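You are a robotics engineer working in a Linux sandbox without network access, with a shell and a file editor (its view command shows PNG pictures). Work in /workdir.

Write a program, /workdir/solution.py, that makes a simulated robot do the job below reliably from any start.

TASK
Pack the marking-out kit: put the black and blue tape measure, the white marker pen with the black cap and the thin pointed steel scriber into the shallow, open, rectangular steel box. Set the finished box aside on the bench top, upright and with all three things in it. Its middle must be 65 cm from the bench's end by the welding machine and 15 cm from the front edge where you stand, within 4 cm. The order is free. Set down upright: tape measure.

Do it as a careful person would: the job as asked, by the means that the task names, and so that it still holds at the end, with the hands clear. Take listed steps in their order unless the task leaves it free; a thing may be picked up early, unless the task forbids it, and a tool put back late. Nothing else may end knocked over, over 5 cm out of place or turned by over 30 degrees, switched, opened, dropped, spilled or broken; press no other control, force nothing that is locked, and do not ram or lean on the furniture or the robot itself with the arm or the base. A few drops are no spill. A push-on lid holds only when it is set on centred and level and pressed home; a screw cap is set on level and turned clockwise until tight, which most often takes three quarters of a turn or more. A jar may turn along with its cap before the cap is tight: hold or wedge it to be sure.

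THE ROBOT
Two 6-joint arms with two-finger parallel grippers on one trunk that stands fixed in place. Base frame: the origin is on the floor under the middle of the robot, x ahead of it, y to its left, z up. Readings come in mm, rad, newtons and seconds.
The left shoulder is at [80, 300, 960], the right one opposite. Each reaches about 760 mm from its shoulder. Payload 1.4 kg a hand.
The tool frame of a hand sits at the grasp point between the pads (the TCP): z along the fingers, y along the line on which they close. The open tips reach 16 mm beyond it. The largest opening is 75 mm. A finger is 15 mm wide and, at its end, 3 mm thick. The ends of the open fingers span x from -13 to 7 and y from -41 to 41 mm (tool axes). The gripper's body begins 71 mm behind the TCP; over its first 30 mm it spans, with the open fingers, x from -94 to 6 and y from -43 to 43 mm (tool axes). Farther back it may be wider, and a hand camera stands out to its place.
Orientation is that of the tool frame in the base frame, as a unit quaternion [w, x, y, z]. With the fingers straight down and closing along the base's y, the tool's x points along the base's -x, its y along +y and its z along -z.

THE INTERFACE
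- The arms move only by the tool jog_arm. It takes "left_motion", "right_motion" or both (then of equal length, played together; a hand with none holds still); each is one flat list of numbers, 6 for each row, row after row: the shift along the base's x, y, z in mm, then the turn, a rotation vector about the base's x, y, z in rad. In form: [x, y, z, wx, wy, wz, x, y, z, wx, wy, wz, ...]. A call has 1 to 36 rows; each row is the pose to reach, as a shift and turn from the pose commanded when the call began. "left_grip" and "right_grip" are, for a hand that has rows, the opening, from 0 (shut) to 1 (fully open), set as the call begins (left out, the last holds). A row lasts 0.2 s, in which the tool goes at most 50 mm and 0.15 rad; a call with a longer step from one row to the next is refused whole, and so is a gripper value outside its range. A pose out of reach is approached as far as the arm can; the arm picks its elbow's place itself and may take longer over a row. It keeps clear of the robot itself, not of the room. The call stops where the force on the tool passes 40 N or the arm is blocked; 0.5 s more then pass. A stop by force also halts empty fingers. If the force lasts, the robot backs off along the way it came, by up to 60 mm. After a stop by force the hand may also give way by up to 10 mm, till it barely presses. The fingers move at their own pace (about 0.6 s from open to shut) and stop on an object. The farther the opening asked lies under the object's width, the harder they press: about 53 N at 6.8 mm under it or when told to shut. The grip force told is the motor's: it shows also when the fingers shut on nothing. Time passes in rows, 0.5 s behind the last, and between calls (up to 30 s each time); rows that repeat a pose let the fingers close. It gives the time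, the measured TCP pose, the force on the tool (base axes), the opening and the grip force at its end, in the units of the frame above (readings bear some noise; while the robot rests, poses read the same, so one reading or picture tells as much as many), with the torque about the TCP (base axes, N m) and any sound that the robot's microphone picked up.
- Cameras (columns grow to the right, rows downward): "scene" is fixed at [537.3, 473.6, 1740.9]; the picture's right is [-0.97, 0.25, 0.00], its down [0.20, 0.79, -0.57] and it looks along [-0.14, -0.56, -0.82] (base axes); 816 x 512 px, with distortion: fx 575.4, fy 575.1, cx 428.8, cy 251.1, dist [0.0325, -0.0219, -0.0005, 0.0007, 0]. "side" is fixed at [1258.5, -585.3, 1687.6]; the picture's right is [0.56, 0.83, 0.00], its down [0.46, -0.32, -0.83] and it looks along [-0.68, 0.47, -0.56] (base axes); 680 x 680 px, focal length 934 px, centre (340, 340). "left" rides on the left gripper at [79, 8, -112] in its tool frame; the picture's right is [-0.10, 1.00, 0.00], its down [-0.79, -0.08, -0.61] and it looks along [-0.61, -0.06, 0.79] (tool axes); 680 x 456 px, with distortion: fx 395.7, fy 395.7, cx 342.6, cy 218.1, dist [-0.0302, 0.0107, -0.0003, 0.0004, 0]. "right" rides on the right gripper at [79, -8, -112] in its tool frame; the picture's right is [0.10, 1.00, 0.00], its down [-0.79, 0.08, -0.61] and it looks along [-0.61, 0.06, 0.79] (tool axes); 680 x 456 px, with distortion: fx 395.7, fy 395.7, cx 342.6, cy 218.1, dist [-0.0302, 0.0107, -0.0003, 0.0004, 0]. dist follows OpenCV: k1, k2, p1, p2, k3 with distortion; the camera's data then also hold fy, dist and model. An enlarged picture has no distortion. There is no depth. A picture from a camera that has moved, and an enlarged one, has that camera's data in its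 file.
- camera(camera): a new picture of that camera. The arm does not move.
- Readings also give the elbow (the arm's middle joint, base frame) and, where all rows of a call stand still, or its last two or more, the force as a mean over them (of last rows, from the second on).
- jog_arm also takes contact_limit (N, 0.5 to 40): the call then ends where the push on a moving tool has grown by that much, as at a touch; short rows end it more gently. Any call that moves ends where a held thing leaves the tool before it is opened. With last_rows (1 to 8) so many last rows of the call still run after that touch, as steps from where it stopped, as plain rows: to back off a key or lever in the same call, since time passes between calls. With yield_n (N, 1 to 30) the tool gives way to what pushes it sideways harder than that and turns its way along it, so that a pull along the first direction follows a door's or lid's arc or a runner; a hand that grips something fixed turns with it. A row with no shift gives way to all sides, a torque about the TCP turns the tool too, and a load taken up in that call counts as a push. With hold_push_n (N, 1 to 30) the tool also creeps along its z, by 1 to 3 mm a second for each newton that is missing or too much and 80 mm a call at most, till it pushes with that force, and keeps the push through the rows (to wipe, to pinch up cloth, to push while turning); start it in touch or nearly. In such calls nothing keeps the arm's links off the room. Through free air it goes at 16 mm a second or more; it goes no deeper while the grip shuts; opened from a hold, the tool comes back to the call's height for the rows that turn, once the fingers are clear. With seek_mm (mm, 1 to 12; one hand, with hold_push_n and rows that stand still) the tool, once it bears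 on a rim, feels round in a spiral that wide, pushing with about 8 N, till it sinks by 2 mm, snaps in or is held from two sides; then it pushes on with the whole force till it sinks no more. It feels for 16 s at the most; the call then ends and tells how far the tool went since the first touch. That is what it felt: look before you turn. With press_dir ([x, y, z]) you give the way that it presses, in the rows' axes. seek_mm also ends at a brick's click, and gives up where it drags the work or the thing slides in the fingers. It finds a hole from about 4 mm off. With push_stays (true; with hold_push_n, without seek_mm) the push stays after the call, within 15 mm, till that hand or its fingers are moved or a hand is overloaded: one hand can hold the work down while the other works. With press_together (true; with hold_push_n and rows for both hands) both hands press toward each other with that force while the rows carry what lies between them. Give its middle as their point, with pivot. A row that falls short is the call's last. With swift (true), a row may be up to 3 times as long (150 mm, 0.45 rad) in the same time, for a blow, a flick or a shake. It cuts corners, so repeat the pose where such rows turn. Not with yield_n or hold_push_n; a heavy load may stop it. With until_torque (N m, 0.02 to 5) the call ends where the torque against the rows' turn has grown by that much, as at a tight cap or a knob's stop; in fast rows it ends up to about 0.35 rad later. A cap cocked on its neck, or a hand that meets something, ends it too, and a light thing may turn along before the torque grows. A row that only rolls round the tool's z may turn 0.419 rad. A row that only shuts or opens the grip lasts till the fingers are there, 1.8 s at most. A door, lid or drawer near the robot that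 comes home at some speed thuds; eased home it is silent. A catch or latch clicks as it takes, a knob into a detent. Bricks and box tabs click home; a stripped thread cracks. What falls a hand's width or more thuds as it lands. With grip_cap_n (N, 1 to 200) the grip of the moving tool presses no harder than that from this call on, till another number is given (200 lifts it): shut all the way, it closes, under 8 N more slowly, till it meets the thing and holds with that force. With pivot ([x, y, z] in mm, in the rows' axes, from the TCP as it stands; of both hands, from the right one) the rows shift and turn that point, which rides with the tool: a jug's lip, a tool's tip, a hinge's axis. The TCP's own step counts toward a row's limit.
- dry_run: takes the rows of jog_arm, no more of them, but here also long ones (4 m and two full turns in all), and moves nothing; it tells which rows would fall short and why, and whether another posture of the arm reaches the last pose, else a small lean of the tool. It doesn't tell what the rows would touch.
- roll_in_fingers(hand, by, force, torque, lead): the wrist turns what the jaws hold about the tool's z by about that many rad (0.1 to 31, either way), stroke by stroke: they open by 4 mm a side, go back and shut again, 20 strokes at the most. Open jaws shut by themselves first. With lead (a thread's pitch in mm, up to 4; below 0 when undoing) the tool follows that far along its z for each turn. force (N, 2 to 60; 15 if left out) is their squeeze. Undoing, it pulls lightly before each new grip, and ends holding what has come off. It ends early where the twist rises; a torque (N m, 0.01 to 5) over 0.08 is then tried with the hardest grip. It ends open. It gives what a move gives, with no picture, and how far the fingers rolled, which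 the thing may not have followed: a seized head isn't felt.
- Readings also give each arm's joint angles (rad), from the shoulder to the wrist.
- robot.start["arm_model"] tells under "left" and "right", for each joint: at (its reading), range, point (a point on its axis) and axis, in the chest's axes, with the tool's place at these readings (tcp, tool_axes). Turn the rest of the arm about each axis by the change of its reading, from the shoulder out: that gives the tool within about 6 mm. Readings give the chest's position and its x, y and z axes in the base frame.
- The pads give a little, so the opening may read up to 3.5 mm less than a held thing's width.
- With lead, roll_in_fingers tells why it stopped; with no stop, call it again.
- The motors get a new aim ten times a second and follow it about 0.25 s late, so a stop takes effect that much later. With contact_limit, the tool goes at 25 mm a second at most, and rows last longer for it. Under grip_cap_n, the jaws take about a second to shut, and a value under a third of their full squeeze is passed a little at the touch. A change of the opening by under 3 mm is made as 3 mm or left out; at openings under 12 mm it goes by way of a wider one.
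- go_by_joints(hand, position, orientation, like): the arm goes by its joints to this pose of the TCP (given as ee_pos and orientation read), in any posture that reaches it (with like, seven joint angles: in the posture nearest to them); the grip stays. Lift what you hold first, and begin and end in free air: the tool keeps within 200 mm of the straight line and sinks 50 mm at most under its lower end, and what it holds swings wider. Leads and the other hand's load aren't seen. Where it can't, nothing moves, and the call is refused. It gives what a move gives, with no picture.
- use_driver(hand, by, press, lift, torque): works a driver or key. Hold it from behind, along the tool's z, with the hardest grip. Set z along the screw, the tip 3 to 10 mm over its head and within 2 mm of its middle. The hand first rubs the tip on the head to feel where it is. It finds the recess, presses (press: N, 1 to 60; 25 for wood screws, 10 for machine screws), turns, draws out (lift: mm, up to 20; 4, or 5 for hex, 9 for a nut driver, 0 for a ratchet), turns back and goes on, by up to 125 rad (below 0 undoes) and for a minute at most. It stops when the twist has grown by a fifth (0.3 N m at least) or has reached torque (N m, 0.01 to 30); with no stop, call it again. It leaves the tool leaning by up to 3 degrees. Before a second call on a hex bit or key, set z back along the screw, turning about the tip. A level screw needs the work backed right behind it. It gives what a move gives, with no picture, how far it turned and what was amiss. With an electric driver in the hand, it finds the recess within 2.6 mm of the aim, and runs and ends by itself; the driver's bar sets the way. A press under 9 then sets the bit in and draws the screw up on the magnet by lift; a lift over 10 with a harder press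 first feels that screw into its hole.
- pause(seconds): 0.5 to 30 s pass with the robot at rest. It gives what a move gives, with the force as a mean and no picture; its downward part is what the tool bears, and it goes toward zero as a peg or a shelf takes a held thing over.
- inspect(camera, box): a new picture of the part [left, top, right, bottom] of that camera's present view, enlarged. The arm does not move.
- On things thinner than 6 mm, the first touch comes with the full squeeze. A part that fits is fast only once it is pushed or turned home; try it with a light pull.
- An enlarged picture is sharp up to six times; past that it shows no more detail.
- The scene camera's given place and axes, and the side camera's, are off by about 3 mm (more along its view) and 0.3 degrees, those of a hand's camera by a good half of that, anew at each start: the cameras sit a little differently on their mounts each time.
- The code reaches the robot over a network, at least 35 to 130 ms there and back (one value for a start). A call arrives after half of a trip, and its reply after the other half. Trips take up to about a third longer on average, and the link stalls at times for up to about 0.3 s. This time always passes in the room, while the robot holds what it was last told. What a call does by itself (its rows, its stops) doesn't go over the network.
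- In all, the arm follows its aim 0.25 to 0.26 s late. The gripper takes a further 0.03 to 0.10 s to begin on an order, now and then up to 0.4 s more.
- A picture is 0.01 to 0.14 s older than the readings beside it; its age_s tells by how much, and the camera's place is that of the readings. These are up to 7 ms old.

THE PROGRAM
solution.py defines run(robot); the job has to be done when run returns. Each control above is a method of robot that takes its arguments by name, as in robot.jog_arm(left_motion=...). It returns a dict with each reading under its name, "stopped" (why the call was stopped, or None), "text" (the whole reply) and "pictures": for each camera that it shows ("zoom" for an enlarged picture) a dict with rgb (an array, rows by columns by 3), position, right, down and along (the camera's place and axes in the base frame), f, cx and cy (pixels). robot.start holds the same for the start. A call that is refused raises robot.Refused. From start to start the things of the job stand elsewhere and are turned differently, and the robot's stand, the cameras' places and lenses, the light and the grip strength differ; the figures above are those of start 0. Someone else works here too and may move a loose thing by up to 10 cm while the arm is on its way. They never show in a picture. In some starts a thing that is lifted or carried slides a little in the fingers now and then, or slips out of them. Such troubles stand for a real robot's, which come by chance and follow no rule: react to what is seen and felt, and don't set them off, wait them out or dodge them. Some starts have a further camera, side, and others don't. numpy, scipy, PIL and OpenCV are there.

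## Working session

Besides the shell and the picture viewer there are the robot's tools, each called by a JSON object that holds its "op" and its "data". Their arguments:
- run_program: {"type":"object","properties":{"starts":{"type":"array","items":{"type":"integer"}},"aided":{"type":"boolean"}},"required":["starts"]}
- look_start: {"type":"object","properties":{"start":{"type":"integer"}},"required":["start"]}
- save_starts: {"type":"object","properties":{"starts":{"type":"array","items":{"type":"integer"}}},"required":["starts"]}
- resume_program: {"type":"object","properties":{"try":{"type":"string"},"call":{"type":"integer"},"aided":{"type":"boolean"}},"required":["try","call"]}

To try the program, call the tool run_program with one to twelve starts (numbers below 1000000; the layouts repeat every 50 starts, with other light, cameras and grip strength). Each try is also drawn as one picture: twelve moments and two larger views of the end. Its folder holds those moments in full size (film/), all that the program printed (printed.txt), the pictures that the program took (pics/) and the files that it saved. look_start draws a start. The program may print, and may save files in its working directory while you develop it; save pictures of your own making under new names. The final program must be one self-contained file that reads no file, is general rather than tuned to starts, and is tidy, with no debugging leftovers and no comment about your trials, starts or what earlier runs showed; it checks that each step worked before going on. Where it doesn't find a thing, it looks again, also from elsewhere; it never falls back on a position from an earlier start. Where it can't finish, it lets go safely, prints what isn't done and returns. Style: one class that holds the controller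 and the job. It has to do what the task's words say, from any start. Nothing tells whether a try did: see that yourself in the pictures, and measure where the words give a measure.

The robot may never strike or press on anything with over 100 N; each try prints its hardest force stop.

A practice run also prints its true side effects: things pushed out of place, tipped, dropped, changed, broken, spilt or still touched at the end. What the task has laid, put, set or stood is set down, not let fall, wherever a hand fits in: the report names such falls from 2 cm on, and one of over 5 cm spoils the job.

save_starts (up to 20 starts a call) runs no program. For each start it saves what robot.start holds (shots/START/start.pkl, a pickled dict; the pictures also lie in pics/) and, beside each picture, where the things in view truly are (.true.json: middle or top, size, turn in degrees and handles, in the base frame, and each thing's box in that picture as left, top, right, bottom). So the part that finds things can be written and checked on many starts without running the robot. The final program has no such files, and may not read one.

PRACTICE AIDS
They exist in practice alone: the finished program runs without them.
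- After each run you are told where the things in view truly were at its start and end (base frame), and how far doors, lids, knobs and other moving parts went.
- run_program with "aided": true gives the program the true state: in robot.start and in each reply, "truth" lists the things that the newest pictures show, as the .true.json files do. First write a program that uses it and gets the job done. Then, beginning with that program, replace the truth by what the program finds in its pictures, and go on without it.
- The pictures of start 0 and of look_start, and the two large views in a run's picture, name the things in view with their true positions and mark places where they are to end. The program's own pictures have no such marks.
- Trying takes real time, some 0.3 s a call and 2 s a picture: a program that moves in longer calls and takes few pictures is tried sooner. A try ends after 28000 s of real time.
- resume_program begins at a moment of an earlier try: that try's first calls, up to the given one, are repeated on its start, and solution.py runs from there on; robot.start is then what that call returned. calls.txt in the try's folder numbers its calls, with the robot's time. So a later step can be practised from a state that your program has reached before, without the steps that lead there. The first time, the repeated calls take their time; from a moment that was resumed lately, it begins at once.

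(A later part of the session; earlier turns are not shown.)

View /workdir/v/a.png

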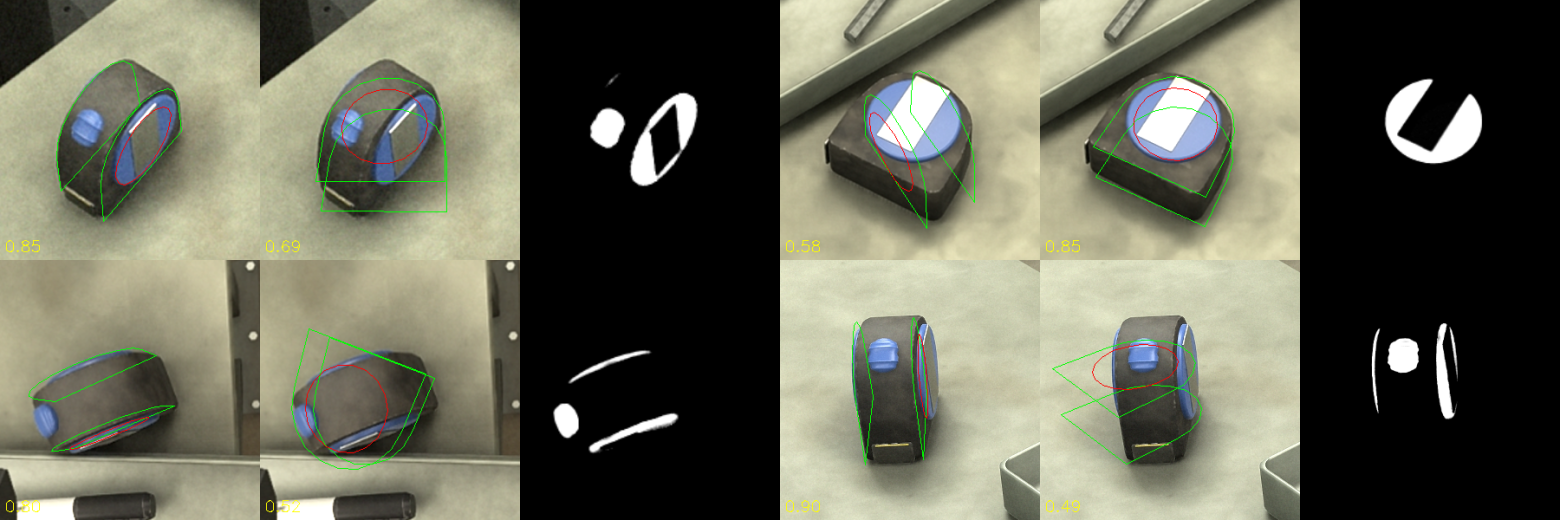

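```bash
cd /workdir; ls; wc -l src/*; cat build.sh dev.sh; cat src/1_geometry.py
```

```text
body.py
build.sh
c1.py
c2.py
c3.py
c4.py
cal.pkl
common.py
dev.sh
e1.py
ev.py
i1.py
i2.py
i3.py
i4.py
i5.py
i6.py
k1.py
k2.py
k3.py
kin.py
lg.sh
m1.py
mont.py
p1.py
pics
r1.py
replay.py
runs
shots
sol.py
solution.py
src
start0
t1.py
tab.py
tv.py
tv2.py
v
vw.py
  145 src/1_geometry.py
  241 src/2_vision.py
   70 src/3_bench.py
  184 src/4_planning.py
  426 src/5_control.py
   31 src/dev_collect.py
   58 src/dev_log.py
   21 src/dev_touch.py
 1176 total
#!/bin/bash
cd /workdir; cat src/[1-9]_*.py > sol.py
#!/bin/bash
cd /workdir; ./build.sh; cat sol.py src/dev_log.py > solution.py; python3 -c "import solution"
"""Packs the marking-out kit into the steel box and sets the box aside on the bench.

Lengths are in mm, angles in rad, all in the robot's base frame. A place on the bench is
(x, y, yaw); a pose of a hand is its grasp point and its rotation matrix.
"""
from types import SimpleNamespace

import cv2
import numpy as np
from scipy.optimize import least_squares
from scipy.spatial.transform import Rotation

# The job and its things.
FROM_END, FROM_FRONT, TOLERANCE = 650.0, 150.0, 40.0
BENCH, BOX_FLOOR, WALL = 900.0, 903.0, 2.5
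FREE_DEPTH = 350.0  # farther from the front edge the bench is taken up by the welder's work
ORDER = ("scriber", "marker", "tape")
SIZE = {"box": (240.0, 135.0, 30.0), "tape": (72.0, 32.0, 66.0), "fallen tape": (66.0, 68.0, 32.0),
        "marker": (135.0, 19.0, 18.0), "scriber": (150.0, 10.0, 10.0)}

# The arms: base yaw, shoulder, elbow, wrist pitch, wrist sway and roll.
SIDE = {"left": 1.0, "right": -1.0}
OTHER = {"left": "right", "right": "left"}
UPPER_ARM, FOREARM, KINK, WRIST = 264.0, 252.2, 0.240, 74.0
WRIST_IN_TOOL = np.array([-44.0, 0.0, -166.3])
JOINT_LOW = np.array([-1.9, -0.9, 0.48, -1.536, -1.536, -2.059])
JOINT_HIGH = np.array([1.9, 1.9, 2.9, 1.536, 1.536, 2.059])
WIDEST = 75.0
UP = np.array([0.0, 0.0, 1.0])


# ---------------------------------------------------------------- geometry

def turn(vector):
    return Rotation.from_rotvec(vector).as_matrix()


def length(vectors):
    return np.linalg.norm(vectors, axis=-1)


def unit(vectors):
    return vectors / length(vectors)[..., None]


def level(yaw):
    """The horizontal unit vector with this heading."""
    return np.stack([np.cos(yaw), np.sin(yaw), np.zeros_like(yaw)], -1)


def wrap(angle, period=2 * np.pi):
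    return (angle + period / 2) % period - period / 2


def combos(*axes):
    """Every combination of the given values, one to a row."""
    return np.stack(np.meshgrid(*axes, indexing="ij"), -1).reshape(-1, len(axes)).astype(float)


def placed(places, points):
    """Points given in a thing's own frame, for each of the places: (places, points, 3)."""
    cos, sin = np.cos(places[:, 2:]), np.sin(places[:, 2:])
    x, y, z = points.T
    return np.stack([places[:, :1] + cos * x - sin * y, places[:, 1:2] + sin * x + cos * y, z + 0 * cos], -1)


def within(place, points):
    """The x and y of points in the frame of a place."""
    cos, sin = np.cos(place[2]), np.sin(place[2])
    x, y = points[..., 0] - place[0], points[..., 1] - place[1]
    return cos * x + sin * y, cos * y - sin * x


def shoulder_of(hand):
    return np.array([60.0, 300.0 * SIDE[hand], 960.0])


def joints_for(hand, point, frame):
    """Joint angles for tool poses. Out of reach, the elbow comes out straight."""
    wrist = point + frame @ WRIST_IN_TOOL - shoulder_of(hand)
    yaw = np.arctan2(wrist[..., 1], wrist[..., 0])
    out, z = level(yaw), frame[..., 2]
    pitch = np.arctan2((z * out).sum(-1), z[..., 2]) % (2 * np.pi)
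    sway = np.arcsin(np.clip((z * np.cross(UP, out)).sum(-1), -1, 1))
    far = length(wrist[..., :2]) - 20.0 - WRIST * np.sin(pitch)
    high = wrist[..., 2] - WRIST * np.cos(pitch)
    bend = np.arccos(np.clip((far ** 2 + high ** 2 - UPPER_ARM ** 2 - FOREARM ** 2) / (2 * UPPER_ARM * FOREARM), -1, 1))
    shoulder = np.arctan2(far, high) - np.arctan2(FOREARM * np.sin(bend), UPPER_ARM + FOREARM * np.cos(bend))
    unrolled = np.cos(pitch)[..., None] * out - np.sin(pitch)[..., None] * UP
    roll = np.arctan2(-(unrolled * frame[..., 1]).sum(-1), (unrolled * frame[..., 0]).sum(-1))
    return np.stack([yaw, shoulder, bend + KINK, pitch - shoulder - bend - KINK, sway, roll], -1)


def chain_for(hand, joints):
    """The shoulder, elbow, wrist pitch axis and wrist middle, and the tool's frame."""
    shoulder, elbow, wrist, sway, roll = (joints[..., k, None] for k in range(1, 6))
    out, pitch = level(joints[..., 0]), shoulder + elbow + wrist

    def ray(angle):
        return np.sin(angle) * out + np.cos(angle) * UP

    links = [shoulder_of(hand) + 20.0 * out, UPPER_ARM * ray(shoulder),
             FOREARM * ray(shoulder + elbow - KINK), WRIST * ray(pitch)]
    z = np.cos(sway) * ray(pitch) + np.sin(sway) * np.cross(UP, out)
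    unrolled = ray(pitch + np.pi / 2)
    x = np.cos(roll) * unrolled + np.sin(roll) * np.cross(z, unrolled)
    return np.cumsum(links, axis=0), np.stack([x, np.cross(z, x), z], -1)


def pose_for(hand, joints):
    chain, frame = chain_for(hand, joints)
    return chain[-1] - frame @ WRIST_IN_TOOL, frame


def aimed(heading, tilt, lean):
    """Tool frames: fingers down, swung toward the heading by tilt, then sideways by lean."""
    angles = np.stack(np.broadcast_arrays(heading, lean, -tilt), -1)
    return Rotation.from_euler("ZXY", angles).as_matrix() * np.array([-1.0, 1.0, -1.0])


def hand_balls(hand, opening):
    """The fingers, the gripper's body and its camera as balls (x, y, z, radius) in the tool frame."""
    balls = []
    for z in (13.0, 7.0, 0.0, -8.0, -17.0, -27.0, -38.0, -50.0, -63.0):
        thick = np.interp(-z, (-16, 0, 24, 50), (3, 5, 12, 21))
        back = np.interp(-z, (-16, 0, 24, 50, 60), (-7, -14, -32, -60, -94))
        radius = max(3.0, 0.55 * thick)
        for x in np.linspace(back + radius, 7 - radius, int((7 - back) / (radius + 6)) + 1):
            balls += [(x, side * (opening + thick) / 2, z, radius) for side in (1, -1)]
    balls += [(x, y, -78.0, 18.0) for x in (-76, -44, -10) for y in (-30, -10, 10, 30)]
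    balls += [(-44.0, 0.0, z, 36.0) for z in (-110, -140, -170)]
    balls += [(x, 8 * SIDE[hand], -124.0, 8.0) for x in (10, 35, 60)]
    return np.array(balls + [(85.0, 8 * SIDE[hand], -120.0, 15.0)])


def arm_balls(hand, joints, opening):
    """The whole arm as balls in the base frame."""
    chain, frame = chain_for(hand, joints)
    links = [(chain[0] - 80 * UP, chain[0]), *zip(chain, chain[1:])]
    motor = chain[3] + 50 * np.cross(chain[3] - chain[2], np.cross(UP, level(joints[0]))) / WRIST
    middles = np.vstack([np.linspace(a, b, 7) for a, b in links] + [motor])
    balls = hand_balls(hand, opening)
    balls[:, :3] = chain[-1] + (balls[:, :3] - WRIST_IN_TOOL) @ frame.T
    return np.vstack([np.c_[middles, np.full(len(middles), 56.0)], balls])
```

```bash
cd /workdir; cat src/2_vision.py
```

```text
# ---------------------------------------------------------------- views

def view_of(picture):
    """A picture without distortion, with what it takes to look up base-frame points in it."""
    lens = np.array([[picture["f"], 0, picture["cx"] - 0.5],
                     [0, picture.get("fy", picture["f"]), picture["cy"] - 0.5], [0, 0, 1]])
    rgb = np.ascontiguousarray(picture["rgb"]).astype(np.float32)
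    if picture.get("dist") is not None:
        maps = cv2.initUndistortRectifyMap(lens, np.asarray(picture["dist"], float), None, lens, rgb.shape[1::-1], cv2.CV_32FC1)
        rgb = cv2.remap(rgb, *maps, cv2.INTER_LINEAR, borderMode=cv2.BORDER_REPLICATE)
    colour = np.log(rgb + 8)
    return SimpleNamespace(
        eye=np.array(picture["position"], float), axes=np.array([picture[k] for k in ("right", "down", "along")], float),
        lens=lens, colour=colour, light=np.log(rgb.mean(2) + 8), blue=colour[..., 2] - colour[..., :2].mean(2),
        hidden=np.pad(np.zeros(np.subtract(rgb.shape[:2], 12), np.uint8), 6, constant_values=1))


def altered(view, **fields):
    return SimpleNamespace(**{**vars(view), **fields})


def pixels(view, points):
    """Where points show in the picture; those behind the camera fall far outside it."""
    seen = (np.asarray(points) - view.eye).astype(np.float32) @ (view.lens @ view.axes).T.astype(np.float32)
    return np.where(seen[..., 2:] > 5, seen[..., :2] / np.maximum(seen[..., 2:], 5), np.float32(-9999))


def behind_balls(view, balls, margin):
    """The view with what these balls cover marked as hidden."""
    hidden = view.hidden.copy()
    depth = (balls[:, :3] - view.eye) @ view.axes[2]
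    for spot, radius, away in zip(pixels(view, balls[:, :3]), balls[:, 3] + margin, depth):
        if away > radius + 10 and np.abs(spot).max() < 5000:
            cv2.circle(hidden, (int(spot[0]), int(spot[1])), int(view.lens[0, 0] * radius / away) + 1, 1, -1)
    return altered(view, hidden=hidden)


def behind_blocks(view, blocks, margin):
    """The view with what these blocks (x, y, yaw, half length, half width, top) cover marked as hidden."""
    hidden = view.hidden.copy()
    for block in blocks:
        long, wide = block[3] + margin, block[4] + margin
        outline = combos(np.linspace(-long, long, 13), np.linspace(-wide, wide, 5), (BENCH, block[5] + margin / 2))
        spots = pixels(view, placed(np.array([block[:3]]), outline)[0])
        spots = spots[np.abs(spots).max(1) < 5000]
        if len(spots) > 2:
            cv2.fillConvexPoly(hidden, cv2.convexHull(spots.astype(np.int32)), 1)
    return altered(view, hidden=hidden)


def layer(view, image, blur, near):
    """An image of the view, blurred by so many mm at the given point, NaN where it is hidden."""
    sigma = max(0.5, blur * view.lens[0, 0] / length(near - view.eye))
    image = cv2.GaussianBlur(image, (0, 0), sigma)
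    image[view.hidden > 0] = np.nan
    return image


def look_up(image, spots):
    """The image's values at pixel positions of any shape, NaN outside it."""
    flat = spots.reshape(-1, 2).astype(np.float32)
    rows = np.pad(flat, ((0, -len(flat) % 2048), (0, 0))).reshape(-1, 2048, 2)
    values = cv2.remap(image, rows, None, cv2.INTER_LINEAR, borderValue=(np.nan,) * 4)
    return values.reshape((-1,) + image.shape[2:])[:len(flat)].reshape(spots.shape[:-1] + image.shape[2:])


def mean_seen(values, axis=-1, least=1):
    """The mean of the values that aren't hidden; with fewer than least, the rest count as zero."""
    seen = np.isfinite(values)
    return np.where(seen, values, 0).sum(axis) / np.maximum(seen.sum(axis), least)


def leaning(evidence, scale):
    """Evidence for or against, brought to between -1 and 1."""
    return evidence / (np.abs(evidence) + scale)


def likeness(values, pattern):
    """Correlation of each row with the pattern, lowered where its contrast is weak or it is mostly hidden."""
    pattern = np.where(np.isfinite(values), pattern.astype(np.float32), np.nan)
    values, pattern = values - mean_seen(values)[:, None], pattern - mean_seen(pattern)[:, None]
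    both, spread = mean_seen(values * pattern), mean_seen(pattern ** 2) + 1e-6
    share = np.minimum(1, np.isfinite(values).mean(1) / 0.6)
    return both / np.sqrt(spread * mean_seen(values ** 2) + 1e-9) * np.clip(both / spread / 0.5, 0, 1) * share


# ---------------------------------------------------------------- how well a thing fits at a place

def rod_spots(view, middles, axes, radius, stations, offsets):
    """Pixels on and beside rods: (rods, stations along the axis, offsets across it, 2)."""
    across = unit(np.cross(axes, middles - view.eye))
    facing = np.cross(axes, across)
    ring = offsets[:, None] * across[:, None] + np.sqrt(np.maximum(radius ** 2 - offsets ** 2, 0))[:, None] * facing[:, None]
    spine = middles[:, None] + stations[:, None] * axes[:, None]
    return pixels(view, spine.astype(np.float32)[:, :, None] + ring.astype(np.float32)[:, None])


def marker_fit(view, light, middles, axes):
    """A black plug, a white barrel and a black cap, with the same ground all round."""
    stations = np.array([-75.0, -64, -54, -42, -26, -10, 4, 15, 25, 35, 48, 62, 75])
    offsets = np.array([-14.0, -11, -7, -3, 3, 7, 11, 14])
    shade = np.where((stations < -59) | (stations > 20), -1.2, 0.5) * (np.abs(stations) < 68)
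    pattern = shade[:, None] * (np.abs(offsets) < 9)
    values = look_up(light, rod_spots(view, middles, axes, 9.0, stations, offsets))
    body, sides = values[..., 3:5].mean(2), values[..., [0, -1]]
    barrel = mean_seen(body[:, 2:8] - sides[:, 2:8].max(2), least=2)
    cap = mean_seen(sides[:, 8:12].min(2) - body[:, 8:12], least=2)
    apart = np.minimum(np.clip(barrel / 0.1, -1, 1), np.clip(cap / 0.4, -1, 1))
    return 0.8 * likeness(values.reshape(len(values), -1), pattern.ravel()) + 0.2 * apart


def scriber_fit(view, light, middles, axes):
    """The same narrow profile, light or dark, all along the handle and not beyond, and a bright point at its end."""
    stations = np.array([-92.0, -81, 83, 94, -71, -60, -47, -34, -20, -6, 8, 22, 36])
    values = look_up(light, rod_spots(view, middles, axes, 4.5, stations, np.arange(-3, 4) * 3.3))
    ridges = np.clip(values[..., 1:-1] - (values[..., :-2] + values[..., 2:]) / 2, -0.3, 0.3) * np.float32([0.5, 1, 1, 1, 0.5])
    strength = (ridges[:, 4:] * unit(mean_seen(ridges[:, 4:], 1) + 1e-6)[:, None]).sum(-1)
    usual = mean_seen(strength, least=6)
    uneven = mean_seen(np.abs(strength - usual[:, None]))
    beyond = np.maximum(mean_seen(length(ridges[:, :2])), mean_seen(length(ridges[:, 2:4])))
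    lopsided = np.abs(mean_seen(values[:, 4:, 0] - values[:, 4:, -1]))
    handle = usual - uneven - 0.7 * beyond - 0.25 * np.maximum(lopsided - 0.2, 0)

    ends = np.array([-70.0, -62, -54, 27, 35, 45, 54, 62, 70])
    values = look_up(light, rod_spots(view, middles, axes, 1.0, ends, np.array([-15.0, -7, -4.5, -1.3, 1.3, 4.5, 7, 15])))
    bright = np.maximum(values[:, 5:, 3], values[:, 5:, 4]) - np.maximum(values[:, 5:, 2], values[:, 5:, 5])
    shadow = (values[..., 0] + values[..., 7]) / 2 - values[..., 1:7].min(2)
    taper = mean_seen(shadow[:, :5]) - mean_seen(shadow[:, 5:])
    taper *= np.isfinite(shadow[:, 5:]).any(1)
    point = mean_seen(np.clip(bright, -0.3, 0.3), least=2)
    return 0.6 * leaning(handle, 0.07) + 0.2 * leaning(point, 0.05) + 0.2 * leaning(taper, 0.08)


def box_fit(view, light, places):
    """Edges along the four sides of the rim and of the floor."""
    long, wide = SIZE["box"][0] / 2 - 1, SIZE["box"][1] / 2 - 1
    steps = np.linspace(-1, 1, 6)
    sides = [[(t * (long - 14), s * (wide + d)) for t in steps for d in (-3, 0, 3)] for s in (1, -1)]
    sides += [[(s * (long + d), t * (wide - 14)) for t in steps for d in (-3, 0, 3)] for s in (1, -1)]
    flat = np.reshape(sides, (-1, 2))
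    probes = np.vstack([np.c_[flat, np.full(len(flat), z)] for z in (BENCH + SIZE["box"][2], BENCH + 1.5)])
    values = look_up(light, pixels(view, placed(places, probes))).reshape(-1, 2, 4, 6, 3)
    inner, outer = (mean_seen(np.clip(values[..., 1] - values[..., k], -0.3, 0.3)) for k in (0, 2))
    rim = np.abs(inner[:, 0]) + np.abs(outer[:, 0]) + 0.5 * np.minimum(inner[:, 0], outer[:, 0]).clip(0)
    fits = 0.9 * leaning(rim, 0.15) + 0.3 * leaning(np.abs(inner[:, 1] - outer[:, 1]), 0.15)
    seen = np.minimum(1, np.isfinite(values[:, 0]).all(-1).sum(-1) / 2.5)
    cornered = np.minimum(seen[:, :2].max(1), seen[:, 2:].max(1))
    return cornered * (0.6 * (seen * fits).sum(1) / np.maximum(seen.sum(1), 2.6) + 0.4 * (fits + 1 - seen).min(1).clip(0, 0.9))


def tape_fit(view, strange, blue, middles, frames):
    """A D-shaped case, dark or blue within its outline, with a blue disc on its side and a blue button on its rim."""
    def circle(degrees, radius, y):
        angles = np.radians(degrees)
        return np.c_[radius * np.cos(angles), np.full(len(angles), y), radius * np.sin(angles)]

    toward = np.einsum("nij,ni->nj", frames, unit(view.eye - middles))
    toward, side = np.where(np.arange(3) == 1, np.abs(toward), toward), np.where(np.arange(3) == 1, np.sign(toward), 1)

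    def shown(points):
        return pixels(view, middles[:, None] + (points * side[:, None]) @ frames.transpose(0, 2, 1))

    corners = [circle(np.arange(0, 181, 20), 33.5, y) for y in (-15.5, 15.5)] + [circle(np.arange(0, 360, 30), 26, 18.5)]
    corners = shown(np.vstack([*corners, combos((-34.5, 34.5), (-15.5, 15.5), [-32.5])]))
    ways = np.linspace(0, 2 * np.pi, 24, endpoint=False)
    outline = np.take_along_axis(corners, (corners @ level(ways)[:, :2].T).argmax(1)[..., None], 1)
    pieces = np.roll(outline, -1, 1) - outline
    along = outline[:, :, None] + np.array([0.17, 0.5, 0.83])[:, None] * pieces[:, :, None]
    step = (2.2 * view.lens[0, 0] / length(middles - view.eye))[:, None, None, None] * level(ways + np.pi / 24)[:, None, :2]
    jumps = np.clip((look_up(strange, along - step) - look_up(strange, along + step)) / 0.45, -1, 1)
    weights = length(pieces)[..., None] * np.isfinite(jumps)
    edges = np.nansum(jumps * weights, (1, 2)) / np.maximum(weights.sum((1, 2)), 1.8 * length(pieces).sum(1) + 1e-6)

    disc = mean_seen(look_up(blue, shown(circle([0, 25, 52, 128, 155, 180, 205, 232, 308, 335], 24.0, 18.0))), least=4)
    button = np.nan_to_num(look_up(blue, shown(circle([45, 135], 35.0, 0.0)))).max(1)
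    rim = np.vstack([circle([-20, 5, 80, 100, 175, 200], 33.5, y) for y in (-9, 0, 9)])
    rim = np.where(toward @ (rim * [1, 0, 1]).T > 5, look_up(blue, shown(rim)), np.nan)
    face = look_up(blue, shown(np.vstack([circle(np.arange(0, 360, 30), 32.0, 17.5), combos((-30, 30), [16], [-29])])))
    stray = mean_seen(rim, least=4) + mean_seen(face) * np.minimum(1, 2 * toward[:, 1])
    return 0.55 * edges + 0.45 * (np.minimum(1, 1.15 * disc + 0.2 * button) - stray)


def frames_of(name, yaws):
    """The own axes of a thing at these yaws. A fallen tape's yaw points from its round top to its flat foot."""
    return turn(np.multiply.outer(yaws, UP)) @ (np.array([(0, 0, -1.0), (-1, 0, 0), (0, 1, 0)]) if name == "fallen tape" else np.eye(3))


def fitter(view, name, blur, near):
    """The function that scores places of the named thing in this view."""
    near = np.r_[near[:2], BENCH]
    light = layer(view, view.light, blur, near)

    def middles(places):
        return np.c_[places[:, :2], np.full(len(places), (BENCH + BOX_FLOOR + SIZE[name][2]) / 2)]

    if name == "box":
        return lambda places: box_fit(view, light, places)
    if name in ("tape", "fallen tape"):
        blue = layer(view, view.blue, blur, near)
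        blue = np.clip((blue - np.median(view.blue[::8, ::8]) - 0.2) / 0.2, 0, 1)
        strange = 0.8 * blue - light
        return lambda places: tape_fit(view, strange, blue, middles(places), frames_of(name, places[:, 2]))
    fit = marker_fit if name == "marker" else scriber_fit
    return lambda places: fit(view, light, middles(places), level(places[:, 2]))


# Search steps along and across a thing and in its yaw, the blur that goes with them, and the score that is sure.
STEPS = {"box": (6.0, 6.0, 0.07, 1.6), "tape": (5.0, 5.0, 0.17, 1.2), "fallen tape": (5.0, 5.0, 0.3, 1.2),
         "marker": (10.0, 6.0, 0.12, 1.6), "scriber": (16.0, 3.5, 0.06, 1.0)}
SURE = {"box": 0.72, "tape": 0.5, "fallen tape": 0.5, "marker": 0.72, "scriber": 0.7}


def refined(fit, name, place):
    """The score and the place of the best fit close to a place."""
    for scale in (0.6, 0.4, 0.2, 0.1):
        nudges = combos(*[np.arange(-2, 3)] * 3) * STEPS[name][:3] * scale
        places = placed(place[None], nudges)[0] + [0, 0, place[2]]
        scores = fit(places)
        place = places[scores.argmax()]
    return float(scores.max()), place


def search(view, name, middle, radius, depths):
    """The best-fitting places on the bench within the radius of the middle, as (score, place), the best first."""
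    along, across, swing, blur = STEPS[name]
    lattice = combos(np.arange(-radius // along, radius // along + 1) * along,
                     np.arange(-radius // across, radius // across + 1) * across, [0.0])
    lattice = lattice[length(lattice) <= radius]
    coarse, found = fitter(view, name, blur, middle), [np.array([[*middle[:2], 0, -9]])]
    for yaw in np.arange(0, np.pi if name in ("box", "tape") else 2 * np.pi, swing):
        places = placed(np.array([[*middle[:2], yaw]]), lattice)[0] + [0, 0, yaw]
        places = places[(places[:, 0] > depths[0]) & (places[:, 0] < depths[1])]
        if len(places):
            found.append(np.c_[places, coarse(places)])
    found, fine, results = np.vstack(found), fitter(view, name, blur / 2, middle), []
    for _ in range(8):
        place = found[found[:, 3].argmax(), :3]
        found[(length(found[:, :2] - place[:2]) < 3 * along) & (np.abs(wrap(found[:, 2] - place[2])) < 3 * swing), 3] = -9
        results.append(refined(fine, name, place))
    return sorted(results, key=lambda result: -result[0])
```

```bash
cd /workdir; cat src/3_bench.py src/4_planning.py
```

```text
# ---------------------------------------------------------------- the bench top

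CELL = 2.0
BENCH_GRID = combos(np.arange(200, 900, CELL), np.arange(-1100, 700, CELL), [BENCH]).reshape(350, 900, 3)


def last_edge(view, patch, rows, plain, least):
    """The last of the first rows of a patch of the bench's plane that is a colour step with a plain stretch behind it."""
    colour = look_up(layer(view, view.colour, 0.8, patch.mean((0, 1))), pixels(view, patch))
    steps = np.ma.masked_invalid(cv2.filter2D(colour[3:] - colour[:-3], -1, np.full((1, 9), 1 / 9)))
    steps = np.ma.concatenate([steps.mean(2, keepdims=True), 2 * (steps - steps.mean(2, keepdims=True))], 2)
    sizes = np.ma.median(np.ma.sqrt((steps ** 2).sum(2)), 1).filled(0) * (steps[..., 0].count(1) * CELL >= least)
    for k in range(rows, 5, -1):
        behind = sizes[k + 7:k + int(plain / CELL)]
        if sizes[k] == sizes[k - 5:k + 6].max() > max(0.045, 2 * behind.max()) and (behind > 0).mean() > 0.3:
            return patch[k + 1:k + 3].mean((0, 1))
    return None


def grain(view, grid, front):
    """The mottling of the bare bench top on the grid, and where it can be trusted."""
    light = look_up(layer(view, view.light, 0.8, grid.mean((0, 1))), pixels(view, grid))
    steep = (view.eye[2] - BENCH) / length(grid - view.eye) > 0.25
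    seen = (np.isfinite(light) & steep & (grid[..., 0] > front + 8)).astype(np.float32)
    light = np.nan_to_num(light)

    def smooth(sigma):
        return cv2.GaussianBlur(light * seen, (0, 0), sigma) / (cv2.GaussianBlur(seen, (0, 0), sigma) + 1e-4)

    outlines = (np.abs(smooth(1) - smooth(3)) * seen > 0.07).astype(np.uint8)
    seen = seen * (1 - cv2.dilate(outlines, np.ones((7, 7), np.uint8)))
    return np.clip(smooth(1) - smooth(4), -0.04, 0.04) * seen, seen


def grain_matches(view, chart, front, reach):
    """Bench points as the view places them, and where the same patches lie on the chart."""
    half, shift = 16, int(reach / CELL)
    i, j = ((view.eye[:2] - BENCH_GRID[0, 0, :2]) / CELL).astype(int)
    window = np.s_[max(i - 220, 0):max(i + 260, 64), max(j - 260, 0):max(j + 260, 64)]
    grid, known, charted = BENCH_GRID[window], np.pad(chart[0][window], shift), chart[1][window]
    marks, seen = grain(view, grid, front - reach)
    found = []
    for i in range(half, grid.shape[0] - half, 12):
        for j in range(half, grid.shape[1] - half, 12):
            patch = np.s_[i - half:i + half, j - half:j + half]
            if seen[patch].mean() < 0.55 or charted[patch].mean() < 0.3:
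                continue
            around = known[i - half:i + half + 2 * shift, j - half:j + half + 2 * shift]
            fits = cv2.matchTemplate(around, marks[patch], cv2.TM_CCORR_NORMED)
            _, best, _, (x, y) = cv2.minMaxLoc(fits)
            if best > 0.35 and 0 < x < 2 * shift and 0 < y < 2 * shift:
                peak = [k - shift + (a - b) / (2 * (a + b - 2 * best) - 1e-9)
                        for k, a, b in ((y, fits[y - 1, x], fits[y + 1, x]), (x, fits[y, x - 1], fits[y, x + 1]))]
                found.append((grid[i, j], grid[i, j] + CELL * np.r_[peak, 0]))
    return np.reshape(found, (-1, 2, 3)).transpose(1, 0, 2)


def agreeing(eye, seen, known):
    """The largest set of matches that one small turn of the camera explains."""
    rays, wanted = unit(seen - eye), unit(known - eye)
    best = np.zeros(len(rays), bool)
    for pair in np.random.default_rng(0).integers(len(rays), size=(200, 2)):
        if length(rays[pair[0]] - rays[pair[1]]) > 0.15:
            swing = Rotation.align_vectors(wanted[pair], rays[pair])[0]
            fits = length(swing.apply(rays) - wanted) < 0.018
            if swing.magnitude() < 0.2 and fits.sum() > best.sum():
                best = fits
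    return best


# ---------------------------------------------------------------- planning

TILTS = np.radians([-30, -15, 0, 10, 20, 28, 35, 41, 46, 50])
# How each thing may be taken: where along it, how far askew and leaning, how wide open, with the tips how high.
GRIPS = {
    "scriber": SimpleNamespace(along=(-60, -45, -30, -10, 10, 30), skew=(0, 15, 30), lean=(0, 4), openings=(26, 42), tips=0.0),
    "marker": SimpleNamespace(along=(-55, -45, -30, -10, 10, 30, 45, 55), skew=(0, 15, 28, 40), lean=(0, 12), openings=(34, 52, 64), tips=1.0),
    "tape": SimpleNamespace(along=(0,), skew=(0, 12, 24), lean=(0,), openings=(52, 75), tips=28.0),
    "box": SimpleNamespace(openings=(18, 32), tips=6.0)}
PLAY = 11.0


def both_ways(degrees):
    return np.radians(np.unique(np.r_[degrees, np.negative(degrees)]))


def block_of(name, place):
    """A thing as a block: x, y, yaw, half length, half width and the height of its top."""
    return (*place, SIZE[name][0] / 2, SIZE[name][1] / 2, BOX_FLOOR + SIZE[name][2])


def walls_of(place):
    long, wide, high = SIZE["box"][0] / 2, SIZE["box"][1] / 2, BENCH + SIZE["box"][2]
    middles = placed(place[None], np.array([(0, wide - 1, 0), (0, 1 - wide, 0), (long - 1, 0, 0), (1 - long, 0, 0)]))[0]
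    return [(x, y, place[2] + k // 2 * np.pi / 2, (long, wide)[k // 2], WALL / 2, high) for k, (x, y, _) in enumerate(middles)]


def outlines(name, places):
    """Points all round the foot of a thing, for each of the places."""
    points = combos(np.linspace(-0.5, 0.5, 9) * SIZE[name][0], np.array([-0.5, 0.5]) * SIZE[name][1], [BENCH])
    return placed(places, points)


def gaps(points, radii, blocks):
    """The least distance between each set of balls and the blocks; below zero where they overlap."""
    least = np.full(points.shape[:-2], 999.0)
    for block in blocks:
        x, y = within(block, points)
        beyond = np.stack([np.abs(x) - block[3], np.abs(y) - block[4], points[..., 2] - block[5]], -1)
        distance = length(np.maximum(beyond, 0)) + np.minimum(beyond.max(-1), 0) - radii
        least = np.minimum(least, distance.min(-1))
    return least


def hand_gaps(hand, points, frames, opening, blocks):
    """How far the hand at these poses is from the blocks and, but for its fingers, from the bench top."""
    balls = hand_balls(hand, opening)
    middles = points[:, None] + balls[:, :3] @ frames.transpose(0, 2, 1)
    above = (middles[..., 2] - balls[:, 3])[:, balls[:, 2] < -30].min(1) - BOX_FLOOR
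    return np.minimum(gaps(middles, balls[:, 3], blocks), above + 3)


def tightness(gap, wanted):
    """The cost of having less room than wanted."""
    return np.where(gap < 1.5, np.inf, 4 * np.maximum(1 - gap / wanted, 0) ** 2)


def strain(joints):
    """The cost of being near the joints' limits."""
    spare = np.minimum(joints - JOINT_LOW, JOINT_HIGH - joints) / [0.3, 0.3, 0.35, 0.2, 0.2, 0.2]
    return np.where(spare.min(-1) < 0, np.inf, 1.5 * (np.maximum(1 - spare, 0) ** 2).sum(-1))


def stance(spots, tips, headings, tilts, leans, opening):
    """Tool poses with the fingers' ends on either side of the spots and their lowest corner at the height of tips."""
    frames = aimed(headings, tilts, leans)
    points = spots - 12 * frames[..., 2]
    lowest = points[:, 2] + (frames[:, 2] @ combos((-7, 7), (-opening / 2 - 3, opening / 2 + 3), [16]).T).min(1)
    rising = unit(UP - frames[:, 2:, 1] * frames[..., 1])
    return points + rising * ((tips - lowest) / rising[:, 2])[:, None], frames


def hoisted(hand, joints, height):
    """The posture with the hand raised by turning the shoulder alone, which is always within reach."""
    radius = length((pose_for(hand, joints)[0] - shoulder_of(hand))[..., :2]) - 20
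    raised = np.array(joints)
    raised[..., 1] -= np.arcsin(np.minimum(height / radius, 0.7))
    return raised


def table(**columns):
    """The options, one to a row, that aren't ruled out, the cheapest first."""
    order = np.argsort(columns["cost"])[:np.isfinite(columns["cost"]).sum()]
    return np.rec.fromarrays([values[order] for values in columns.values()],
                             [(key, float, values.shape[1:]) for key, values in columns.items()])


def checked(hand, offsets, poses, opening, blocks, cost, wanted=10.0, most=2500):
    """Joint angles for the poses, and their cost with that of strain and of tight room added."""
    joints = joints_for(hand, *poses)
    cost = cost + strain(joints - np.minimum(offsets, [9, 9, 0.08, 9, 9, 9]))
    best = np.argsort(cost)[:min(most, np.isfinite(cost).sum())]
    room = np.full(len(cost), np.inf)
    room[best] = tightness(hand_gaps(hand, poses[0][best], poses[1][best], opening, blocks), wanted)
    return joints, cost + room


def pick_options(hand, offsets, name, place, floor, blocks, front):
    """The ways to take a thing. Closing on it askew turns it to the heading of the hand."""
    grip, found = GRIPS[name], []
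    along, flip, skew, tilt, lean = combos(grip.along, (0, np.pi), both_ways(grip.skew), TILTS, both_ways(grip.lean)).T
    spots = np.r_[place[:2], floor + SIZE[name][2] / 2] + along[:, None] * level(place[2])
    cost = (along / 50) ** 2 + (skew / 0.4) ** 2 + (lean != 0) + 0.6 * (tilt / 0.7) ** 2
    cost += 2 * np.clip((front + 15 - spots[:, 0]) / 15, 0, 2)
    for opening in grip.openings:
        poses = stance(spots, floor + grip.tips, place[2] + flip + skew, tilt, lean, opening)
        joints, total = checked(hand, offsets, poses, opening, [*blocks, block_of(name, place)], cost)
        found.append(table(cost=total + opening / 200, joints=joints, opening=opening + 0 * cost,
                           ahead=along * np.cos(flip), flip=flip, tilt=tilt))
    found = np.sort(np.concatenate(found), order="cost").view(np.recarray)
    return found[np.sort(np.unique(np.c_[found.ahead, found.tilt], axis=0, return_index=True)[1])]


def put_options(hand, offsets, name, picks, spots, floor, blocks):
    """The ways to set a thing, taken as in one of the picks, down at one of the spots (x, y, heading, cost)."""
    grip, opening = GRIPS[name], SIZE[name][1] + PLAY
    pick, spot, lean = combos(np.arange(len(picks)), np.arange(len(spots)), both_ways(grip.lean)).T
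    held, (x, y, heading, cost) = picks[pick.astype(int)], spots[spot.astype(int)].T
    middles = np.c_[x, y, np.full(len(x), floor + SIZE[name][2] / 2)] + held.ahead[:, None] * level(heading)
    poses = stance(middles, floor + grip.tips, heading, held.tilt, lean, opening)
    joints, cost = checked(hand, offsets, poses, opening, blocks, cost + held.cost + 3 * np.abs(lean))
    return table(cost=cost, joints=joints, pick=pick, place=np.c_[x, y, heading - held.flip])


def free_spots(name, places, blocks, front):
    """Those of the places at which the thing has room and is borne by the bench, with the cost of tight room."""
    feet = outlines(name, places)
    cost = tightness(gaps(feet, 0.0, blocks) - 4, 13.0) + np.where(places[:, 0] < front + 20, np.inf, 0)
    cost += np.clip((front + 10 - feet[..., 0].min(1)) / 25, 0, 2)
    return np.c_[places, cost][np.isfinite(cost)]


def box_spots(name, box, blocks, front):
    """Places for a thing inside the box."""
    yaws = np.radians(np.arange(0, 360, 15 if name == "tape" else 7.5))
    inside = combos(np.arange(-90, 91, 15), np.arange(-40, 41, 10), yaws)
    inside = inside[(np.abs(outlines(name, inside)[..., :2]) < np.array(SIZE["box"][:2]) / 2 - 8).all((1, 2))]
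    places = placed(box[None], inside * [1, 1, 0])[0] + (inside[:, 2:] + box[2]) * UP
    return free_spots(name, places, blocks, front)


def ease(name, spots):
    """The cost of reaching each of the spots with the hand and the tilt that suit it best."""
    spot, tilt = combos(np.arange(len(spots)), TILTS).T
    x, y, heading = spots[spot.astype(int), :3].T
    poses = stance(np.c_[x, y, BENCH + 0 * x], BENCH + GRIPS[name].tips, heading, tilt, 0.0, 0.0)
    cost = np.min([strain(joints_for(hand, *poses)) for hand in SIDE], 0) + 0.6 * (tilt / 0.7) ** 2
    return cost.reshape(len(spots), -1).min(1)


def crowding(name, spots, later, later_spots):
    """For each spot of a thing, the cost of the best spot that it leaves for a later thing."""
    if not len(later_spots):
        return 0.0
    feet, cost = outlines(later, later_spots[:, :3]), later_spots[:, 3] + ease(later, later_spots)
    left = np.array([(cost + tightness(gaps(feet, 0.0, [block_of(name, spot[:3])]) - 8, 13.0)).min() for spot in spots])
    return np.minimum(left, 8.0)


def shift_options(hand, offsets, box, target, contents, loose, front):
    """The ways to pinch a wall of the box and take it all or part of the way to the target."""
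    long, wide = np.array(SIZE["box"][:2]) / 2 - 1
    holds = np.vstack([combos(np.arange(-90, 91, 30), (-wide, wide), (0, np.pi), TILTS),
                       combos((-long, long), (-36, 0, 36), (-np.pi / 2, np.pi / 2), TILTS)])

    def poses(boxes, holds):
        spots = boxes * [1, 1, 0] + holds[:, :1] * level(boxes[:, 2]) + holds[:, 1:2] * level(boxes[:, 2] + np.pi / 2)
        return stance(spots + BENCH * UP, BENCH + GRIPS["box"].tips, boxes[:, 2] + holds[:, 2], holds[:, 3], 0.0, 0.0)

    tries = [checked(hand, offsets, poses(box[None], holds), opening, [*walls_of(box), *contents, *loose],
                     length(holds[:, :2]) / 50 + 0.4 * (holds[:, 3] / 0.7) ** 2, wanted=11.0) for opening in GRIPS["box"].openings]
    costs = np.array([cost for _, cost in tries])
    swing, share = combos(np.radians(np.arange(-75, 76, 15)), (1, 0.7, 0.4)).T
    ways = box + np.linspace(0, 1, 7)[1:, None] * np.c_[share[:, None] * (target - box[:2]), swing][:, None]
    feet = outlines("box", ways.reshape(-1, 3)).reshape(len(ways), -1, 3)
    limit = max(front + FREE_DEPTH - 15, outlines("box", box[None])[..., 0].max())
    rest = (1 - share) * length(target - box[:2]) / 8 + 1.5 * np.abs(swing)
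    rest += np.where((feet[..., 0].max(1) > limit) | (gaps(feet, 0.0, loose) < 4), np.inf, 0)

    hold, way = combos(np.flatnonzero(np.isfinite(costs.min(0))), np.arange(len(ways))).astype(int).T
    route = joints_for(hand, *poses(ways[way].reshape(-1, 3), np.repeat(holds[hold], 6, 0))).reshape(-1, 6, 6)
    return table(cost=costs.min(0)[hold] + rest[way] + strain(route - offsets).max(1), joints=tries[0][0][hold], route=route,
                 opening=np.take(GRIPS["box"].openings, costs.argmin(0)[hold]), place=ways[way, -1])
```

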